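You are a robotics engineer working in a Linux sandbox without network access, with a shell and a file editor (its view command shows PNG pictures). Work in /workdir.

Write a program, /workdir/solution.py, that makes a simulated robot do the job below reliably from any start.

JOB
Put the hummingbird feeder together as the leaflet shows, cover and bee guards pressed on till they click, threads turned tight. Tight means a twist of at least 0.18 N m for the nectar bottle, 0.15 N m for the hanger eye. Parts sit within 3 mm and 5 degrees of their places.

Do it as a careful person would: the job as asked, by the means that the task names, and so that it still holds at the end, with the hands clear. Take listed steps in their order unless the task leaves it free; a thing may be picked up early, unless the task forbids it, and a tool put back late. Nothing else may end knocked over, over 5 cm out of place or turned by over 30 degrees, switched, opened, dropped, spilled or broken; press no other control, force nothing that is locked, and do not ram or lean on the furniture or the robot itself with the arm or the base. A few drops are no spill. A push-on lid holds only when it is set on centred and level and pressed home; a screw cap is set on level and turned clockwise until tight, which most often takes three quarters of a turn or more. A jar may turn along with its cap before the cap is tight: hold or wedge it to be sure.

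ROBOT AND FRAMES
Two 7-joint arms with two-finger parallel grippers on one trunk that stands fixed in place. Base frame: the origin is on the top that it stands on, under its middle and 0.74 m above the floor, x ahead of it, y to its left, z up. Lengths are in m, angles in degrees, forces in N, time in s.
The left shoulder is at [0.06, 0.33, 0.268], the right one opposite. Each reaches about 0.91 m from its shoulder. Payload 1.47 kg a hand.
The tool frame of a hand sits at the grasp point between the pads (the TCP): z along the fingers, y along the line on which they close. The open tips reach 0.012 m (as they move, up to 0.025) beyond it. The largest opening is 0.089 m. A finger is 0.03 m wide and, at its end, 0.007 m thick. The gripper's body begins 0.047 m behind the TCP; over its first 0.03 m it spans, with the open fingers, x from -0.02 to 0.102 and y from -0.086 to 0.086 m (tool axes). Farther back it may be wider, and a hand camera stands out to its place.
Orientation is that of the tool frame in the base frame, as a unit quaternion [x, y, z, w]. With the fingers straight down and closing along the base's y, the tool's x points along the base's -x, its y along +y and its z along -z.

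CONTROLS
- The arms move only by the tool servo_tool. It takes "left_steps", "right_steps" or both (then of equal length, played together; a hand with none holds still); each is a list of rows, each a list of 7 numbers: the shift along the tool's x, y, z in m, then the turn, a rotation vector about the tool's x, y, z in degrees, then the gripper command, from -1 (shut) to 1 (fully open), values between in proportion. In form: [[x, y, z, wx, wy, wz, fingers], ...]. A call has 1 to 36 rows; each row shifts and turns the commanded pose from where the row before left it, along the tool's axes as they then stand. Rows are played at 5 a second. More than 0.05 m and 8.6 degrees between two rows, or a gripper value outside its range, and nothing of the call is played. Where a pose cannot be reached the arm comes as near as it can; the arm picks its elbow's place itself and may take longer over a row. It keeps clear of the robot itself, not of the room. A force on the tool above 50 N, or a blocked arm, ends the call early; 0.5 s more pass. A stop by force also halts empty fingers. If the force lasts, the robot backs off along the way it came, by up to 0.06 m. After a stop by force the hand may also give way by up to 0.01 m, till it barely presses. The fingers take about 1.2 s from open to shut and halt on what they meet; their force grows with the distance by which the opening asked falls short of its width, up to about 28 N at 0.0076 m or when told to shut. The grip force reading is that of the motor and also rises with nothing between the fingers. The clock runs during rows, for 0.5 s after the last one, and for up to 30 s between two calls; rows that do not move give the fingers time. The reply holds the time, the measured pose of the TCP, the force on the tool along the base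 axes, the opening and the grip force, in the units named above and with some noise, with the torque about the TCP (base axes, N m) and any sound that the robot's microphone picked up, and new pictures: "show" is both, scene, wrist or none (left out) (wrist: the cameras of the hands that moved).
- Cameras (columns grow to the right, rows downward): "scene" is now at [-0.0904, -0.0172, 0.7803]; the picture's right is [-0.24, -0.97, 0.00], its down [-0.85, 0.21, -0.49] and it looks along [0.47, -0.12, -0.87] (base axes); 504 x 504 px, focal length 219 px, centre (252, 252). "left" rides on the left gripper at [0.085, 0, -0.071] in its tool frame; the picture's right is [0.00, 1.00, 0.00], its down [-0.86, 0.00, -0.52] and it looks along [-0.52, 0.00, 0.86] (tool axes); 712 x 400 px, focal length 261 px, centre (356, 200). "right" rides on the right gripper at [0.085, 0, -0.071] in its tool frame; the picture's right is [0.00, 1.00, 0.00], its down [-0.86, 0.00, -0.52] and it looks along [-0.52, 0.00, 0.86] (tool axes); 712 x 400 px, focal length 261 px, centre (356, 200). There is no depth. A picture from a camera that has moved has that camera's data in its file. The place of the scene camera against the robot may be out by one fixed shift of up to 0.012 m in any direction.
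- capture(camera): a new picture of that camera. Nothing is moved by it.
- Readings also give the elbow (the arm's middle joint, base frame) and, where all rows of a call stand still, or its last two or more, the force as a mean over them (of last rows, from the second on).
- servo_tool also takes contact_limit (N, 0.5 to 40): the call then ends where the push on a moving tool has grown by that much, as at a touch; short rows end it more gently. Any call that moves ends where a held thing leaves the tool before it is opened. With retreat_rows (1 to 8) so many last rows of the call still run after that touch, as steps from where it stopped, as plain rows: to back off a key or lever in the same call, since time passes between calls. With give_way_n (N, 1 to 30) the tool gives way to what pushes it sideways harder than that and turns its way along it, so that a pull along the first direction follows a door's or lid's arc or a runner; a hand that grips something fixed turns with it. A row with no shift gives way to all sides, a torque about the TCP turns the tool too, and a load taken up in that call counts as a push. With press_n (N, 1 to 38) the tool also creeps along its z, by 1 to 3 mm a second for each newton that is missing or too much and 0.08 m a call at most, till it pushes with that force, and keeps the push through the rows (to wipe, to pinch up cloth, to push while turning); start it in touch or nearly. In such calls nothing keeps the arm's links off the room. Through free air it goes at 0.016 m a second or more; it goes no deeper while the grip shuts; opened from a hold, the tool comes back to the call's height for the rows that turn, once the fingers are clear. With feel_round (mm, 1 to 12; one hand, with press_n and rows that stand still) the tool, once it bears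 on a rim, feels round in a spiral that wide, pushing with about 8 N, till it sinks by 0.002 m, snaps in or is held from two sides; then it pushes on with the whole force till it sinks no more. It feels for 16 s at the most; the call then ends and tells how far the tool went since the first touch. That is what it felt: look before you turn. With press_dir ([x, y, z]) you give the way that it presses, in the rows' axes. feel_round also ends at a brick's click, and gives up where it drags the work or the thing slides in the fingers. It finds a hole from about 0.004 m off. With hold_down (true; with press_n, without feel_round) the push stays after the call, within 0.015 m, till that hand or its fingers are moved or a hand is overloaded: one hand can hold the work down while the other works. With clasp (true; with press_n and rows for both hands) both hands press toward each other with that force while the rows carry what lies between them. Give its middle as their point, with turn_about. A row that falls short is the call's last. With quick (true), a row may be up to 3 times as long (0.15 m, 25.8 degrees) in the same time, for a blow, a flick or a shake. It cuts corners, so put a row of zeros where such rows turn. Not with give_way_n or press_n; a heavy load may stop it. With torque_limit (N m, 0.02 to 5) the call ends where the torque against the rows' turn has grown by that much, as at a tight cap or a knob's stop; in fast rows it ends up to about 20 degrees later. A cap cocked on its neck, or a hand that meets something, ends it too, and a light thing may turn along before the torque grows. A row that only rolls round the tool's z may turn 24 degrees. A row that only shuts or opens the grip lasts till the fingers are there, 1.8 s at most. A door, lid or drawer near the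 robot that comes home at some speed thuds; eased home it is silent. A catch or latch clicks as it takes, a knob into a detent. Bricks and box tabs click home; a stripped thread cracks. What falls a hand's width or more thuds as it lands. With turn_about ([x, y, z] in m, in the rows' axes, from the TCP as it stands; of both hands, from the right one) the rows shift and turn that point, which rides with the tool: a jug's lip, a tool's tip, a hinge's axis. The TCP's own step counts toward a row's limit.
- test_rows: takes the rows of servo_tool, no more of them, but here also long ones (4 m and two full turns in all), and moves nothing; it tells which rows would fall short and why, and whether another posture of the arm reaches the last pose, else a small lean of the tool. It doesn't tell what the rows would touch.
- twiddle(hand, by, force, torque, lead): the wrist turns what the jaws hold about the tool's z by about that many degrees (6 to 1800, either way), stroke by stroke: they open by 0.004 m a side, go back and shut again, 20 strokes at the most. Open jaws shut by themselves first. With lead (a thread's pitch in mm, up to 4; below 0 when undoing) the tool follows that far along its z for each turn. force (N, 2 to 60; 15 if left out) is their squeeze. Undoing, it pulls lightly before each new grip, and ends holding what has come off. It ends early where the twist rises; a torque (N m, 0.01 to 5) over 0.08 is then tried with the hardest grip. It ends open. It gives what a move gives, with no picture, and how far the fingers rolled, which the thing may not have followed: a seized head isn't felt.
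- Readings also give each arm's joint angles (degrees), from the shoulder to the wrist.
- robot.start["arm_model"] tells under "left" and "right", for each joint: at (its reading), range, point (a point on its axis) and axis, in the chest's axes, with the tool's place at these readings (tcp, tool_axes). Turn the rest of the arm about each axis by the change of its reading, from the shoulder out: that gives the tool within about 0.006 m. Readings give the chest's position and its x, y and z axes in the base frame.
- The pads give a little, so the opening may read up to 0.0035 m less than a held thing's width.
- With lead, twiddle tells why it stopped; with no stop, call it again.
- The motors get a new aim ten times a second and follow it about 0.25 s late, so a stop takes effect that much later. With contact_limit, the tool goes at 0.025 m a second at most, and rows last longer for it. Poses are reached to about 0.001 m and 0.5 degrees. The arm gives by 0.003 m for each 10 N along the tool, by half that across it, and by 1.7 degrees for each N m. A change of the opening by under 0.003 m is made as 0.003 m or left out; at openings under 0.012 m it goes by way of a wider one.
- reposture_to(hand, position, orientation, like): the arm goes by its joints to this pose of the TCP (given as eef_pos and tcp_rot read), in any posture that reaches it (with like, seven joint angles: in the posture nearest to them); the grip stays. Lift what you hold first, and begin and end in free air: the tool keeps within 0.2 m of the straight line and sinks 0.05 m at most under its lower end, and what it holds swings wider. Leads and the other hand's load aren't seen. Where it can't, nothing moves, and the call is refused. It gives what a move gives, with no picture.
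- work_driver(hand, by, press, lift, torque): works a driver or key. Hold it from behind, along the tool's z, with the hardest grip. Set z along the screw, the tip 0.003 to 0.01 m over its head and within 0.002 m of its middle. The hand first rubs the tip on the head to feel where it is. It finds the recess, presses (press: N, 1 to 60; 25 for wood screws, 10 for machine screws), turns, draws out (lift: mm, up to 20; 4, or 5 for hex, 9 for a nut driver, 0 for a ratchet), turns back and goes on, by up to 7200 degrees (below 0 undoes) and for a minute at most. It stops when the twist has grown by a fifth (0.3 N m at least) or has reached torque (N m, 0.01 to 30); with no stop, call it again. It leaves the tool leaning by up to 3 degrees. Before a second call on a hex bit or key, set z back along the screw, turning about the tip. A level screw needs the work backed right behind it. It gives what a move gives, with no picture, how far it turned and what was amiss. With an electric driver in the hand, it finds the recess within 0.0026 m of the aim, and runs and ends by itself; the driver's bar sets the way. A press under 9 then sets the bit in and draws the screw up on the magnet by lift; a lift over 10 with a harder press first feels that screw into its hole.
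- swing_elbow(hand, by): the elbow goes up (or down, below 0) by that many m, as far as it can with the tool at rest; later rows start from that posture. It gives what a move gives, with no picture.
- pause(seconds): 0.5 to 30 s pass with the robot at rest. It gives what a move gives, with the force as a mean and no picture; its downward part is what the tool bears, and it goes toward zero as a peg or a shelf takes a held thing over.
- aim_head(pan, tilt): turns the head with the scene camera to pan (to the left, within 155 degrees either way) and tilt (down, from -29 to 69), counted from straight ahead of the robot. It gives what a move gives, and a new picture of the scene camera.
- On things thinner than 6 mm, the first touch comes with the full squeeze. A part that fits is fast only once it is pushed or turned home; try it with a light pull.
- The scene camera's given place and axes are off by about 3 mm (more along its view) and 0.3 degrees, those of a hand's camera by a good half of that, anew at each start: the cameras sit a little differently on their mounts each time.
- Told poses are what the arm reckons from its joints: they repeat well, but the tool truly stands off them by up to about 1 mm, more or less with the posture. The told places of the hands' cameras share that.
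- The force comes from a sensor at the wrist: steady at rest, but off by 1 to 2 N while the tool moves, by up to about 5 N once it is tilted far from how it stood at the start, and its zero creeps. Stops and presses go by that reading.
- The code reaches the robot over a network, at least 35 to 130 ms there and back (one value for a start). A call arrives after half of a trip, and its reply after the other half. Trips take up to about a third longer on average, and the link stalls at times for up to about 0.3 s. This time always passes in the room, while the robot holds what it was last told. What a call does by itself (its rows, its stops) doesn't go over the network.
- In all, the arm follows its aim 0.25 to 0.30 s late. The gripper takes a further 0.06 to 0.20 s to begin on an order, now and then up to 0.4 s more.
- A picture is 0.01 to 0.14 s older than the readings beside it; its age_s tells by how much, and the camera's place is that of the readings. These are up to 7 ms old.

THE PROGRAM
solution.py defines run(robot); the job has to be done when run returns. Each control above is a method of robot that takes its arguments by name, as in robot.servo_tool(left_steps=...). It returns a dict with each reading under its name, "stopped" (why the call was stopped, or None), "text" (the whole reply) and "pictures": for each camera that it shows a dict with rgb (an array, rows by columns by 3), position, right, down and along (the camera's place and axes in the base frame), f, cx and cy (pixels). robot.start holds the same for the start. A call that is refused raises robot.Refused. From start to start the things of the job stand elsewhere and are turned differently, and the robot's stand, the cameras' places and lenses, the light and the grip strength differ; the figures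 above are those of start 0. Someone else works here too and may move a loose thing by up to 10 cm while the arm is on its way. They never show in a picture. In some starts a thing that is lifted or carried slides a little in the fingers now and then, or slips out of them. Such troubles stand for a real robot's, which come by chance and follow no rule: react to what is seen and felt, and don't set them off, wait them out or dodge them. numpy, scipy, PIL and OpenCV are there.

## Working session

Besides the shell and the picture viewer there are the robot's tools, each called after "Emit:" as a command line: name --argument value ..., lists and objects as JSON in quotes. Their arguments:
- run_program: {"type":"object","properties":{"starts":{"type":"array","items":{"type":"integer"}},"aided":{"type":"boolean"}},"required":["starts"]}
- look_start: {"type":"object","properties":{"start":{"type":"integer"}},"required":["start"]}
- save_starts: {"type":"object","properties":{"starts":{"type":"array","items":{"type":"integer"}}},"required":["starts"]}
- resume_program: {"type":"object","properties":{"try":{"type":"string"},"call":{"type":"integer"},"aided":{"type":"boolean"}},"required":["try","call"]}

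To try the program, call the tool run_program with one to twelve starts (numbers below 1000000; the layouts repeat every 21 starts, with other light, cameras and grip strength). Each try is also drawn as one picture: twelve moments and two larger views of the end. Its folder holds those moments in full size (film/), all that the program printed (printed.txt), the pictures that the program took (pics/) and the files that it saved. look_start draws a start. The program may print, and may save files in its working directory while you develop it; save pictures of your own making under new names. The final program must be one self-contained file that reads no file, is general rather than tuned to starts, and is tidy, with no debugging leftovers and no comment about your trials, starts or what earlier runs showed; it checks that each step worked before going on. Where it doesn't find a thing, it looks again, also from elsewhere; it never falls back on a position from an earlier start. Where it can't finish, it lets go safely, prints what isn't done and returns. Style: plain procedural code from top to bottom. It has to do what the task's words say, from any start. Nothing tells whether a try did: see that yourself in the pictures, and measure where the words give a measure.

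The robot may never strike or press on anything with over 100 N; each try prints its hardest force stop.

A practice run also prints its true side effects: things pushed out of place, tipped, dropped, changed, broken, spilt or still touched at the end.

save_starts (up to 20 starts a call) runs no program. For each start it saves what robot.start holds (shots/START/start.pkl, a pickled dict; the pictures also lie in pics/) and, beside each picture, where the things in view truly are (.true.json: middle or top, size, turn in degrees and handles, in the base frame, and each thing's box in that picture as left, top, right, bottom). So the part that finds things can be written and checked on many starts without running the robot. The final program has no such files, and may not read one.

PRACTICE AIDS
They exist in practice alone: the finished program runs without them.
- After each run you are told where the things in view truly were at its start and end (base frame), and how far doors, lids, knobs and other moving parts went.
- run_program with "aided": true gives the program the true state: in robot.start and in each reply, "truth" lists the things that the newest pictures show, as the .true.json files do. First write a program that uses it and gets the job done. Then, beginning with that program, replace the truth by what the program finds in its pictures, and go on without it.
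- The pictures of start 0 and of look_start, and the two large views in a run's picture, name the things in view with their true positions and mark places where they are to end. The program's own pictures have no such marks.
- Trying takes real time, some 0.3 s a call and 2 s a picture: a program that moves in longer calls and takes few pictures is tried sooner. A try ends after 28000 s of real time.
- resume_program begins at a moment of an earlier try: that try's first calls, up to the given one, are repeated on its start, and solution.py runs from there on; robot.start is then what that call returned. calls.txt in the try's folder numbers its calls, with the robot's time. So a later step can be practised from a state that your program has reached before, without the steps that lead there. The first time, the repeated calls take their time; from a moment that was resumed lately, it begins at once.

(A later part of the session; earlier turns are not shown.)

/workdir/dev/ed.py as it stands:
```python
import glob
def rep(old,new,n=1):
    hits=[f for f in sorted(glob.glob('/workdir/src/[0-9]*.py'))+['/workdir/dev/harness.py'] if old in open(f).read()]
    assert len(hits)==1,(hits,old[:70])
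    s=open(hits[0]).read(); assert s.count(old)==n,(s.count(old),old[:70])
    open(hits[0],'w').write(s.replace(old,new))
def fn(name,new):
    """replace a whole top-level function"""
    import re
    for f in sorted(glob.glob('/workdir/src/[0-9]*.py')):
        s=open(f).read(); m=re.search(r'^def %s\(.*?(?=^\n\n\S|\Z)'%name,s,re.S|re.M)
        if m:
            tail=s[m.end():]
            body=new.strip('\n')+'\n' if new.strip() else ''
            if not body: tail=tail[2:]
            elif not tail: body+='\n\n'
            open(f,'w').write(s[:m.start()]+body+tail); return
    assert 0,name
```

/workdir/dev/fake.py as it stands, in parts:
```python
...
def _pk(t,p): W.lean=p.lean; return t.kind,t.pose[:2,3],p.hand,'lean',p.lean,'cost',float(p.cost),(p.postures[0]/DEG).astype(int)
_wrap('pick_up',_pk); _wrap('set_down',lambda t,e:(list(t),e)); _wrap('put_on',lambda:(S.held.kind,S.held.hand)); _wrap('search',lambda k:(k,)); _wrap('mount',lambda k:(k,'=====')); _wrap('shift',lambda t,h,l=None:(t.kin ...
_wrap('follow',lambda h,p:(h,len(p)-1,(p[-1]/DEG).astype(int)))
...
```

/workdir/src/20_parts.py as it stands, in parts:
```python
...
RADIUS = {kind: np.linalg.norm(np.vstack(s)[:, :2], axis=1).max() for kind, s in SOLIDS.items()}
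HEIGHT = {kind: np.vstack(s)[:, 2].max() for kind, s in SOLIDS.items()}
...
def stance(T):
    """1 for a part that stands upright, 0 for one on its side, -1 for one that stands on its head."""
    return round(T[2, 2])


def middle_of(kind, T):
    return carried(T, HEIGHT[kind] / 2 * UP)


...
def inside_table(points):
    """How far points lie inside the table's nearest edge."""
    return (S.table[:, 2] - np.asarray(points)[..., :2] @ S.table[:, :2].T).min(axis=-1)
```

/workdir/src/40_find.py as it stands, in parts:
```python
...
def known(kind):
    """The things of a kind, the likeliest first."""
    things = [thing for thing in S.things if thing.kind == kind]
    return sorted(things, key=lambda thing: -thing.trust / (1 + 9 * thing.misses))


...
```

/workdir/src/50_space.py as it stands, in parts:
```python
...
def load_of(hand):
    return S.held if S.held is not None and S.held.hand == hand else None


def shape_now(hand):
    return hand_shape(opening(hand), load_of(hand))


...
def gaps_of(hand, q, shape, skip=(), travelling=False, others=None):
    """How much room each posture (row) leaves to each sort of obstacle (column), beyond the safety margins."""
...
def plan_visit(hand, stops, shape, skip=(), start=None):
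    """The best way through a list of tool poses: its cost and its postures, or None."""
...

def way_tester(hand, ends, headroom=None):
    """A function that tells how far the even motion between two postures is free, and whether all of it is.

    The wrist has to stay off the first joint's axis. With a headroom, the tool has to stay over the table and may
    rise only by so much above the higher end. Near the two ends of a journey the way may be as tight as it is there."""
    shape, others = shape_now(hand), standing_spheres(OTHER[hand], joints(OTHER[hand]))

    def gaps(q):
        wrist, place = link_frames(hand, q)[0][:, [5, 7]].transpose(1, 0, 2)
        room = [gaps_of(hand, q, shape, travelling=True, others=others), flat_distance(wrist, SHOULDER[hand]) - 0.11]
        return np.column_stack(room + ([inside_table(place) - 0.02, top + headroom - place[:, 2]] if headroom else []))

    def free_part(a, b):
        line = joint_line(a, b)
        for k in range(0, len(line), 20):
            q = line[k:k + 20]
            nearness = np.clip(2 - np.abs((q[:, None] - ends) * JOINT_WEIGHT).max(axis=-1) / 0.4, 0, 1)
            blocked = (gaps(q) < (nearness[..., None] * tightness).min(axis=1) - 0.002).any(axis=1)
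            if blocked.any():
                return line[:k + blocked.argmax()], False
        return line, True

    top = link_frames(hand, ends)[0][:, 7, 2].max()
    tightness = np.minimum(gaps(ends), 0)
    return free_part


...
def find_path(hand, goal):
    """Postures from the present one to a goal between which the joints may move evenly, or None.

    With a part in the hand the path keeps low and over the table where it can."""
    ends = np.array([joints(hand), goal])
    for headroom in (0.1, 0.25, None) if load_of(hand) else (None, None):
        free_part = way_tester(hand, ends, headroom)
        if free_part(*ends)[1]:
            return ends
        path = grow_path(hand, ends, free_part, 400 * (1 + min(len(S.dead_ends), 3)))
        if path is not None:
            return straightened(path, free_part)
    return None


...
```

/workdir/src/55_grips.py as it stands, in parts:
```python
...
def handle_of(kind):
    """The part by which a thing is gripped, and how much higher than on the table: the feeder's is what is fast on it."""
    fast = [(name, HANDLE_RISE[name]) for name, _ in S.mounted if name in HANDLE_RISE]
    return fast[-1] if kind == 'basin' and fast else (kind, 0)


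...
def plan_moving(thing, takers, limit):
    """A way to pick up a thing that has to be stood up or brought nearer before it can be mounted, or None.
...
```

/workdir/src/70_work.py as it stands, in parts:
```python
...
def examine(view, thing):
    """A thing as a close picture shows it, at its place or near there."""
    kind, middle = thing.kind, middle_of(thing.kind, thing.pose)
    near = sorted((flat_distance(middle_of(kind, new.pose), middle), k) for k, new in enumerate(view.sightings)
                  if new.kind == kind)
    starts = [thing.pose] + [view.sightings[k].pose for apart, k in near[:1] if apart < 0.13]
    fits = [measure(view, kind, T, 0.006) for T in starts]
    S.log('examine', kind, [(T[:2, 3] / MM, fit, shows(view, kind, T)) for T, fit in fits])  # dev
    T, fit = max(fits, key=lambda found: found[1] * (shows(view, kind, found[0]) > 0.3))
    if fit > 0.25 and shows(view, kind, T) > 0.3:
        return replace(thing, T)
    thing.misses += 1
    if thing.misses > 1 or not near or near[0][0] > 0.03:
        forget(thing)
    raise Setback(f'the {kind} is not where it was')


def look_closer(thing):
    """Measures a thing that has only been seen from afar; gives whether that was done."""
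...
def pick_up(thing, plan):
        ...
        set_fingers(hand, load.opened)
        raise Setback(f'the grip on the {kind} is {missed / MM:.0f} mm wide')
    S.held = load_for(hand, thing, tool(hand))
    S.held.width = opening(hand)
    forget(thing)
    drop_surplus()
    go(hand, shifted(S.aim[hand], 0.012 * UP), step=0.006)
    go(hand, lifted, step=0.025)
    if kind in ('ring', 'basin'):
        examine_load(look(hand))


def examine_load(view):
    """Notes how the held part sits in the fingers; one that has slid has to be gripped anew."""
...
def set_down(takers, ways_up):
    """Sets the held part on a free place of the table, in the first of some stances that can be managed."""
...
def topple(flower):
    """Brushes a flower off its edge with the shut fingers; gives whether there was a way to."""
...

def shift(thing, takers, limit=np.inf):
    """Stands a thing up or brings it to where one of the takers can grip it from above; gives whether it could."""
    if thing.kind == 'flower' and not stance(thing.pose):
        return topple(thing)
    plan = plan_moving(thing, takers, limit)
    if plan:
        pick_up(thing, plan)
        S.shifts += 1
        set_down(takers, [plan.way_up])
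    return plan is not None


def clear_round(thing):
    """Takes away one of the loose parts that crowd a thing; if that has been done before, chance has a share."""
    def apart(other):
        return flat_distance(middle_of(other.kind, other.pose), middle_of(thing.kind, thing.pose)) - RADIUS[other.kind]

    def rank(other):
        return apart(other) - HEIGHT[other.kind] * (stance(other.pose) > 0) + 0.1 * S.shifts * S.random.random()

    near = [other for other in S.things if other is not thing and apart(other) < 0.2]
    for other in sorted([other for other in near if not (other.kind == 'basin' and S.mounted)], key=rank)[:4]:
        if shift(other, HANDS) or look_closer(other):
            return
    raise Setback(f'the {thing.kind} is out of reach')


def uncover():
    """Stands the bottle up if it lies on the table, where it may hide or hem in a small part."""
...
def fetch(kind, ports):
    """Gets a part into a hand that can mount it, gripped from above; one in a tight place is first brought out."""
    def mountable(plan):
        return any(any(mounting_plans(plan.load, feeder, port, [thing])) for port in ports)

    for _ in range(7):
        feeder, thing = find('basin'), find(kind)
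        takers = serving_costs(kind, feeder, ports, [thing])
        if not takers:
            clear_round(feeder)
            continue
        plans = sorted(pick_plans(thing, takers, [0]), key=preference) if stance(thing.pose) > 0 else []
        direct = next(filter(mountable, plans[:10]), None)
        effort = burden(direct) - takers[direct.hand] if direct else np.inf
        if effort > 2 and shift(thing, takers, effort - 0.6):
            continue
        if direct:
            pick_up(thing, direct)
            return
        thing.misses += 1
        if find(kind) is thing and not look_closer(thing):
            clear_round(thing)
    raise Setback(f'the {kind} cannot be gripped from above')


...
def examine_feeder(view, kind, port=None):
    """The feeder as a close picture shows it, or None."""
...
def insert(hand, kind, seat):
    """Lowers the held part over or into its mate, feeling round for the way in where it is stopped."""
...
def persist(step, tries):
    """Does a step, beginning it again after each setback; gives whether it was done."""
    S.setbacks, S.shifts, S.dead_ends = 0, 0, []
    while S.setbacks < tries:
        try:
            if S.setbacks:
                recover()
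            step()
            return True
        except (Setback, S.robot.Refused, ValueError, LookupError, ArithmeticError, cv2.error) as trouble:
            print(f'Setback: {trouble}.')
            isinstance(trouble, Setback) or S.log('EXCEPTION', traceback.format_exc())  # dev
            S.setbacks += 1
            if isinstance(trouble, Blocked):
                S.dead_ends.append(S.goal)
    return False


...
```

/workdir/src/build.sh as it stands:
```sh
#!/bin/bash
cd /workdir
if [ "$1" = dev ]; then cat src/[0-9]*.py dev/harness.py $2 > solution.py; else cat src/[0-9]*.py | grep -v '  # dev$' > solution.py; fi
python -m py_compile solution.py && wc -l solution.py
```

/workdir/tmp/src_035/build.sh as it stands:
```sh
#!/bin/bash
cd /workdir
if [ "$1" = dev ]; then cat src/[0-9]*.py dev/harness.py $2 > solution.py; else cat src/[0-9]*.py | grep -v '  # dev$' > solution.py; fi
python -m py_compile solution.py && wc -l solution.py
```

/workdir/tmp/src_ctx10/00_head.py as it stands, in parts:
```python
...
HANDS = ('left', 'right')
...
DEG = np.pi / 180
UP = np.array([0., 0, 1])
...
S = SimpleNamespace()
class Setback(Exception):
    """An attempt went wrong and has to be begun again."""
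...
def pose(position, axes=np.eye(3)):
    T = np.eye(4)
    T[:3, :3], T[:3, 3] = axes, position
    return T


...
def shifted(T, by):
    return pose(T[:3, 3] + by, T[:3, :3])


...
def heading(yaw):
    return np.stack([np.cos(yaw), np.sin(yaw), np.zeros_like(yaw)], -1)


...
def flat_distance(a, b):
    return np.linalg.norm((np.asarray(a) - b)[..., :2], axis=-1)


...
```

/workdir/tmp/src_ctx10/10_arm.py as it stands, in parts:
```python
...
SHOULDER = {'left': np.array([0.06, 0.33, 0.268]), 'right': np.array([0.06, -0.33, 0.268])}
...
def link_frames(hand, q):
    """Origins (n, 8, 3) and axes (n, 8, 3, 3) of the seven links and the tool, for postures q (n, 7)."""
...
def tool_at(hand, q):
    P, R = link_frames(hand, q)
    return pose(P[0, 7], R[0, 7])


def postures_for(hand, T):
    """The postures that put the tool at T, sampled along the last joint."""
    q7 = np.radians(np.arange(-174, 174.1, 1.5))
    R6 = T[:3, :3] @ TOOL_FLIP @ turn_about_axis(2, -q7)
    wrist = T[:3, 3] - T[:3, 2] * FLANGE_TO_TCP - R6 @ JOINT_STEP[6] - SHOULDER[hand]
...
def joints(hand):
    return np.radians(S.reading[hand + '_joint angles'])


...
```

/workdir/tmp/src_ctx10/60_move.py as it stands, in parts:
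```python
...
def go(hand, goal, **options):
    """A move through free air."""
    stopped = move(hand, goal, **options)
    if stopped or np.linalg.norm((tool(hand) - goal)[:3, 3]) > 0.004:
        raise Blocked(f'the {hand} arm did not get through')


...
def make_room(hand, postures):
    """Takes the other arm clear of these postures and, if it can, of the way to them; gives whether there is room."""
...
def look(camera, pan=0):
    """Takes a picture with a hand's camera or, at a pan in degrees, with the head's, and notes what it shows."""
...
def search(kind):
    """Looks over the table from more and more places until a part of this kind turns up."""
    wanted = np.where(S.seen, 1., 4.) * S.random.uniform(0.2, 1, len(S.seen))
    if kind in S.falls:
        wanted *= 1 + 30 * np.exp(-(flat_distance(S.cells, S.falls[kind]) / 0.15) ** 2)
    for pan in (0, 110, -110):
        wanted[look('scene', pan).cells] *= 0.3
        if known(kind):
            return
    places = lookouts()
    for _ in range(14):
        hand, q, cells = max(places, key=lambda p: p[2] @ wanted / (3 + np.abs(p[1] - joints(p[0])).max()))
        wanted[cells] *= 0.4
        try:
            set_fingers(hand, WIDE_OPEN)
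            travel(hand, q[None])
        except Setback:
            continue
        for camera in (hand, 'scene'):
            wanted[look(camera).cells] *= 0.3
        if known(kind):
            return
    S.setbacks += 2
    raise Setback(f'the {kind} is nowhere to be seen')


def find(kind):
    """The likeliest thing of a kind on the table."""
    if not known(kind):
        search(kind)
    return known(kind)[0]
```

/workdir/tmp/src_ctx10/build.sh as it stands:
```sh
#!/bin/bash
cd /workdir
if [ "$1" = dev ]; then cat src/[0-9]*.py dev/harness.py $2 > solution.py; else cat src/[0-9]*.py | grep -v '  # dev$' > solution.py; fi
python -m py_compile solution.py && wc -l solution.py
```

```bash
cd /workdir; cat > tmp/ed4.py <<'EOF'
import sys; sys.path.insert(0,'dev')
from ed import *
rep('''def way_tester(hand, ends, headroom=None):''','''def way_tester(hand, ends, headroom=None, berth=0.0):''')
rep('''    The wrist has to stay off the first joint's axis. With a headroom, the tool has to stay over the table and may
    rise only by so much above the higher end. Near the two ends of a journey the way may be as tight as it is there."""''',
'''    The wrist has to stay off the first joint's axis. With a headroom, the load has to stay over the table and may
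    rise only by so much above the higher end; with a berth, it keeps so far from the table's edge and the feeder.
    Near the two ends of a journey the way may be as tight as it is there."""''')
rep('''        wrist, place = link_frames(hand, q)[0][:, [5, 7]].transpose(1, 0, 2)
        room = [gaps_of(hand, q, shape, travelling=True, others=others), flat_distance(wrist, SHOULDER[hand]) - 0.11]
        return np.column_stack(room + ([inside_table(place) - 0.02, top + headroom - place[:, 2]] if headroom else []))
''','''        P, R = link_frames(hand, q)
        room = [gaps_of(hand, q, shape, travelling=True, others=others), flat_distance(P[:, 5], SHOULDER[hand]) - 0.11]
        if headroom:
            place = P[:, 7] + R[:, 7] @ middle_of(S.held.kind, S.held.pose)
            room += [inside_table(place) - 0.02 - berth, top + headroom - P[:, 7, 2]]
            room += [flat_distance(place, S.site) - RADIUS['ring'] - RADIUS[S.held.kind] - berth / 2] if berth else []
        return np.column_stack(room)
''')
rep('''    With a part in the hand the path keeps low and over the table where it can."""''','''    With a part in the hand the path keeps low and over the open table where it can."""''')
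rep('''    for headroom in (0.1, 0.25, None) if load_of(hand) else (None, None):
        free_part = way_tester(hand, ends, headroom)
''','''    for headroom, berth in [(0.1, 0.05), (0.1, 0), (0.25, 0), (None, 0)] if load_of(hand) else [(None, 0)] * 2:
        free_part = way_tester(hand, ends, headroom, berth)
''')
rep('''    """Looks over the table from more and more places until a part of this kind turns up."""''','''    """Looks over the table from more and more places until a part of this kind turns up; gives whether one did."""''')
rep('''        if known(kind):
            return
    places''','''        if known(kind):
            return True
    places''')
rep('''        if known(kind):
            return
    S.setbacks += 2
    raise Setback(f'the {kind} is nowhere to be seen')
''','''        if known(kind):
            return True
    return False
''')
rep('''    if not known(kind):
        search(kind)
    return known(kind)[0]''','''    if not known(kind) and not search(kind):
        S.setbacks += 2
        raise Setback(f'the {kind} is nowhere to be seen')
    return known(kind)[0]''')
rep('''    kind, middle = thing.kind, middle_of(thing.kind, thing.pose)
    near = sorted(''','''    kind, middle = thing.kind, middle_of(thing.kind, thing.pose)
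    if kind == 'basin' and S.mounted:
        if feeder := examine_feeder(view, 'guard'):
            return feeder
        raise Setback('the feeder cannot be made out')
    near = sorted(''')
rep('''    if kind in ('ring', 'basin'):
        examine_load(look(hand))''','''    if handle_of(kind)[0] in ('ring', 'basin'):
        examine_load(look(hand))''')
rep('''def shift(thing, takers, limit=np.inf):''','''def shake(hand):
    """Tips the held feeder to all sides, low over the table, so that whatever has fallen on it slides off."""
    level = shifted(S.aim[hand], -0.03 * UP)
    for yaw in np.array([0, 180, 60, 240, 120, 300]) * DEG:
        tipped = pose(level[:3, 3], Rotation.from_rotvec(55 * DEG * heading(yaw)).as_matrix() @ level[:3, :3])
        plan = plan_visit(hand, [S.aim[hand], level, tipped], shape_now(hand), start=joints(hand))
        if plan and make_room(hand, plan.postures):
            go(hand, level)
            go(hand, tipped, rest=3)
            go(hand, level)
    go(hand, shifted(level, 0.03 * UP))


def move_feeder():
    """Lifts the feeder off what lies at its ring, shakes it and sets it down elsewhere; gives whether it could."""
    feeder = find('basin')
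    old_place = flat_distance(S.cells, feeder.pose[:3, 3]) < 0.11
    S.seen &= ~old_place
    plan = plan_moving(feeder, HANDS, np.inf) if handle_of('basin')[1] else None
    if plan:
        pick_up(feeder, plan)
        S.falls = {kind: feeder.pose[:3, 3] for kind in S.falls}
        S.seen &= ~old_place
        S.shifts += 1
        shake(plan.hand)
        set_down(HANDS, [1])
    return plan is not None


def shift(thing, takers, limit=np.inf):''')
rep('''        return topple(thing)
''','''        return topple(thing)
    if thing.kind == 'basin' and S.mounted:
        return move_feeder()
''')
fn('clear_round','''
def clear_round(thing):
    """Takes away one of the things that crowd a thing; if that has been done before, chance has a share."""
    def apart(other):
        return flat_distance(middle_of(other.kind, other.pose), middle_of(thing.kind, thing.pose)) - RADIUS[other.kind]

    def rank(other):
        merit = -0.03 if other.kind == 'basin' and S.mounted else HEIGHT[other.kind] * (stance(other.pose) > 0)
        return apart(other) - merit + 0.1 * S.shifts * S.random.random()

    for other in sorted([other for other in S.things if other is not thing and apart(other) < 0.2], key=rank)[:4]:
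        if shift(other, HANDS) or look_closer(other):
            return
    S.shifts += 1
    raise Setback(f'the {thing.kind} is out of reach')
''')
rep('''    for _ in range(7):
        feeder, thing = find('basin'), find(kind)
''','''    for _ in range(7):
        if kind in S.falls and not known(kind) and not search(kind):
            move_feeder()
        feeder, thing = find('basin'), find(kind)
''')
rep('''        if effort > 2 and shift(thing, takers, effort - 0.6):
            continue
        if direct:
''','''        if effort > 2 and shift(thing, takers, min(effort - 0.6, 4 + S.shifts)):
            continue
        if effort < 4 + S.shifts:
''')
rep("except (Setback, S.robot.Refused, ValueError, LookupError, ArithmeticError, cv2.error) as trouble:","except Exception as trouble:")
EOF
python tmp/ed4.py; src/build.sh dev; sed -n 120,200p dev/fake.py
```

```text
2431 solution.py
    m=np.zeros(view.rgb.shape[:2],bool)
    for k,T in all_parts():
        if COLOUR[k]==colour: m|=silhouette(view,SOLIDS[k],T)&~(silhouette(view,RING_HOLE,T) if k=='ring' else np.False_)
    return m
def nearest(view,kind,T,d):
    for k,P in all_parts():
        if k==kind and np.linalg.norm(middle_of(k,P)-middle_of(k,T))<d and np.abs(project(view,middle_of(k,P))/view.centre-1).max()<0.9: return P
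def has_socket(view,T): return nearest(view,'cover',T,0.05) is not None
def measure(view,kind,T,reach):
    P=nearest(view,kind,T,0.012); return (T,0) if P is None else (P,0.9)
def shows(view,kind,T): return float(nearest(view,kind,T,0.008) is not None)
def measure_hanging(view,load): return load.pose,0.9
def has_slid(view,load): return False
def has_hole(view,T): return True
def measure_feeder(view,T,kind,port):
    P=basin().pose
    if flat_distance(P[:3,3],T[:3,3])>0.012: return None
    top=[x for k,x in W.on if k in('ring','cover')]
    if top:
        P=upright(P[:3,3],yaw_of(T[:3,0])+wrapped(yaw_of((P@top[-1])[:3,0])-yaw_of(T[:3,0]),FIFTH))
        W.on[:]=[(k,np.linalg.inv(P)@basin().pose@x) for k,x in W.on]; basin().pose=P; return P
    return upright(P[:3,3],yaw_of(T[:3,0]))
def calibrate(hand,view): pass
def find_table(v): return W.table
def find_leaflet(v): return W.leaflet
def _wrap(name,show):
    f=globals()[name]
    def g(*a,**k):
        log('>',name,*show(*a,**k))
        try: return f(*a,**k)
        except Setback as e:
            if not getattr(e,'told',0):
                log('SETBACK',e); e.told=1; W.setbacks.append(str(e)); pickle.dump({a:b for a,b in vars(S).items() if a not in('robot','log','check')},open('/workdir/tmp/fake/%d_%d.pkl'%(W.seed,len(W.setbacks)),'wb'))
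            raise
    globals()[name]=g
def _pk(t,p): W.lean=p.lean; return t.kind,t.pose[:2,3],p.hand,'lean',p.lean,'cost',float(p.cost),(p.postures[0]/DEG).astype(int)
_wrap('pick_up',_pk); _wrap('set_down',lambda t,e:(list(t),e)); _wrap('put_on',lambda:(S.held.kind,S.held.hand)); _wrap('search',lambda k:(k,)); _wrap('mount',lambda k:(k,'=====')); _wrap('shift',lambda t,h,l=None:(t.kind,t.pose[:3,3],l)); _wrap('recover',lambda:()); _wrap('clear_round',lambda t:(t.kind,)); _wrap('look_closer',lambda t:(t.kind,))
_wrap('follow',lambda h,p:(h,len(p)-1,(p[-1]/DEG).astype(int)))
def trial(seed):
    make(seed); W.seed=seed; W.setbacks=[]; W.loose=None; R=Fake(); R.start=R.read(pics={c:R.pic(c) for c in CAMERAS}); S.log=S.check=lambda *a:None; t0=time.process_time(); out=io.StringIO()
    try:
        with contextlib.redirect_stdout(out): run(R)
    except Exception: log(traceback.format_exc()); W.setbacks.append('EXC '+traceback.format_exc().strip().split('\n')[-1][:80])
    open('/workdir/tmp/fake/%d.txt'%seed,'w').write('\n'.join(W.log)+'\n')
    sb={}; [sb.__setitem__(x,sb.get(x,0)+1) for x in W.setbacks]
    return '%d %s n=%d t=%.0f cpu=%.0f high=%.2f shifts=%d search=%d %s %s'%(seed,'ok' if len(W.on)==15 else 'FAIL',len(W.on),W.t,time.process_time()-t0,W.high,sum('> shift' in l for l in W.log),sum('> search' in l for l in W.log),W.hits or '',sb or '')
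if __name__=='__main__':
    os.makedirs('/workdir/tmp/fake',exist_ok=True)
    from multiprocessing import Pool
    seeds=[s for a in sys.argv[1:] for s in (range(*map(int,a.split(':'))) if ':' in a else [int(a)])]
    with Pool(2) as p:
        for r in p.imap(trial,seeds): print(r,flush=True)
```

```bash
cd /workdir/dev; timeout 570 python fake.py 2 6 9 16 21:31 2>&1 | cut -c1-260; grep -n "> mount" ../runs/044_start178/log.txt | sed -n '7,9p' | cut -c1-60;  grep -n "> mount\|INJECT" ../runs/044_start185/log.txt | sed -n '12,22p' | cut -c1-60; grep -n "> mount\|slipped" ../runs/043_start166/log.txt | head -9 | cut -c1-60
```

```text
2 ok n=15 t=756 cpu=50 high=0.27 shifts=5 search=0  
6 ok n=15 t=768 cpu=67 high=0.31 shifts=5 search=0  
9 ok n=15 t=722 cpu=40 high=0.30 shifts=4 search=0  
16 ok n=15 t=810 cpu=70 high=0.32 shifts=5 search=0  
21 ok n=15 t=735 cpu=41 high=0.29 shifts=4 search=0  
22 ok n=15 t=1032 cpu=182 high=0.63 shifts=4 search=0  {'no free way for the right arm': 3}
23 ok n=15 t=743 cpu=51 high=0.27 shifts=4 search=0 {'leaflet': -0.003} 
24 ok n=15 t=865 cpu=48 high=0.37 shifts=5 search=0  {'the flower needs another grip': 1}
25 ok n=15 t=697 cpu=43 high=0.34 shifts=3 search=0 {'fixed': -0.001} 
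26 ok n=15 t=663 cpu=32 high=0.30 shifts=3 search=0  
27 ok n=15 t=842 cpu=57 high=0.36 shifts=5 search=0  
28 ok n=15 t=821 cpu=57 high=0.27 shifts=5 search=0  
29 ok n=15 t=763 cpu=52 high=0.27 shifts=5 search=0  
30 ok n=15 t=803 cpu=65 high=0.32 shifts=6 search=0  {'the ring slipped': 1, 'the guard slipped': 1}
104: 298.8 c194 p32 > mount flower ========= 
116: 321.1 c210 p34 > mount flower ========= 
130: 365.5 c239 p37 > mount flower ========= 
140: 385.8 c263 p42 > mount guard ========= 
147: 402.9 c274 p43 INJECT guard [431.6,-117.6,134.5] [-9.2,
152: 410.0 c280 p44 > mount guard ========= 
169: 444.1 c304 p47 > mount guard ========= 
176: 461.2 c315 p48 INJECT guard [426.4,118.2,112.2] [-3.9,-
181: 468.4 c321 p49 > mount guard ========= 
187: 476.0 c328 p51 > mount guard ========= 
221: 596.2 c402 p58 > mount guard ========= 
238: 633.2 c427 p61 > mount guard ========= 
255: 669.6 c452 p64 > mount guard ========= 
273: 757.0 c531 p96 > mount guard ========= 
7:  41.5 c32 p13 > mount ring ========= ((ba 38 -11) (mo 59 
21:  91.6 c59 p17 > mount cover ========= 
38: 131.1 c84 p20 > mount flower ========= 
52: 164.7 c108 p23 > mount flower ========= 
66: 199.3 c132 p26 > mount flower ========= 
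80: 234.4 c156 p29 > mount flower ========= 
89: 257.1 c173 p30 SETBACK the flower slipped
92: 260.1 c176 p31 > mount flower ========= 
106: 298.3 c203 p34 > mount flower ========= 
```

```bash
cd /workdir; ls; wc -l src/*.py; ls dev; cat src/build.sh; cat dev/res.py; cat tmp/res.txt; ls tries | tail -30
```

```text
__pycache__
dev
pics
runs
shots
solution.py
src
start0
tmp
    91 src/00_head.py
   144 src/10_arm.py
    67 src/20_parts.py
   122 src/30_view.py
    76 src/35_room.py
   208 src/40_find.py
   299 src/45_measure.py
   264 src/50_space.py
   293 src/55_grips.py
   271 src/60_move.py
   518 src/70_work.py
  2353 total
__pycache__
base0.py
body.py
boxlook.py
data.py
drop.py
e1.py
e10.py
e2.py
e3.py
e3lib.py
e4.py
e4lib.py
e5.py
e6.py
e7.py
e8.py
e9.py
ed.py
fake.py
fing.py
harness.py
kin.py
kin_test.py
lg.sh
load.py
meas.py
mont.py
ortho.py
probe.py
prof.py
res.py
snap.py
t.py
t_feas.py
t_feas2.py
t_find.py
t_ik.py
t_mask.py
t_meas.py
t_old.py
t_paper.py
t_room.py
t_show.py
t_why.py
x1.py
yawlog.py
#!/bin/bash
cd /workdir
if [ "$1" = dev ]; then cat src/[0-9]*.py dev/harness.py $2 > solution.py; else cat src/[0-9]*.py | grep -v '  # dev$' > solution.py; fi
python -m py_compile solution.py && wc -l solution.py

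# dev: go on from a moment of an earlier try, with that try's state (resume at the call of a picture)
import glob as _g
_survey=survey
def _state(robot):
    for f in sorted(_g.glob('/workdir/runs/*/calls.pkl'))[::-1]:
        if os.path.basename(os.path.dirname(f)) not in open('/workdir/tmp/res.txt').read().split(): continue
        C=pickle.load(open(f,'rb'))
        if any(abs(c[2]['t']-robot.start['t'])<0.35 and np.allclose(c[2]['right_eef_pos'],robot.start['right_eef_pos'],atol=0.003) and np.allclose(c[2]['left_eef_pos'],robot.start['left_eef_pos'],atol=0.003) for c in C):
            sn=[x for x in pickle.load(open(f.replace('calls','snap'),'rb')) if x['n']>0 and x['reading']['t']<robot.start['t']+0.35]
            return sn[-1]['state']
def survey():
    st=_state(S.robot); st.pop('aim'); vars(S).update(st)
    S.cells=level_grid(np.zeros(3),1.2,0.025).reshape(-1,3); S.cells=S.cells[inside_table(S.cells)>0.01]
    _log('RESUMED',len(S.mounted)); _SKIP[0]=len(S.mounted)
_SKIP=[0]; _mount=mount
def mount(kind):
    if _SKIP[0]: _SKIP[0]-=1; return
    _mount(kind)
027_start130 027_start124 027_start129 027_start120ls: cannot access 'tries': No such file or directory
```

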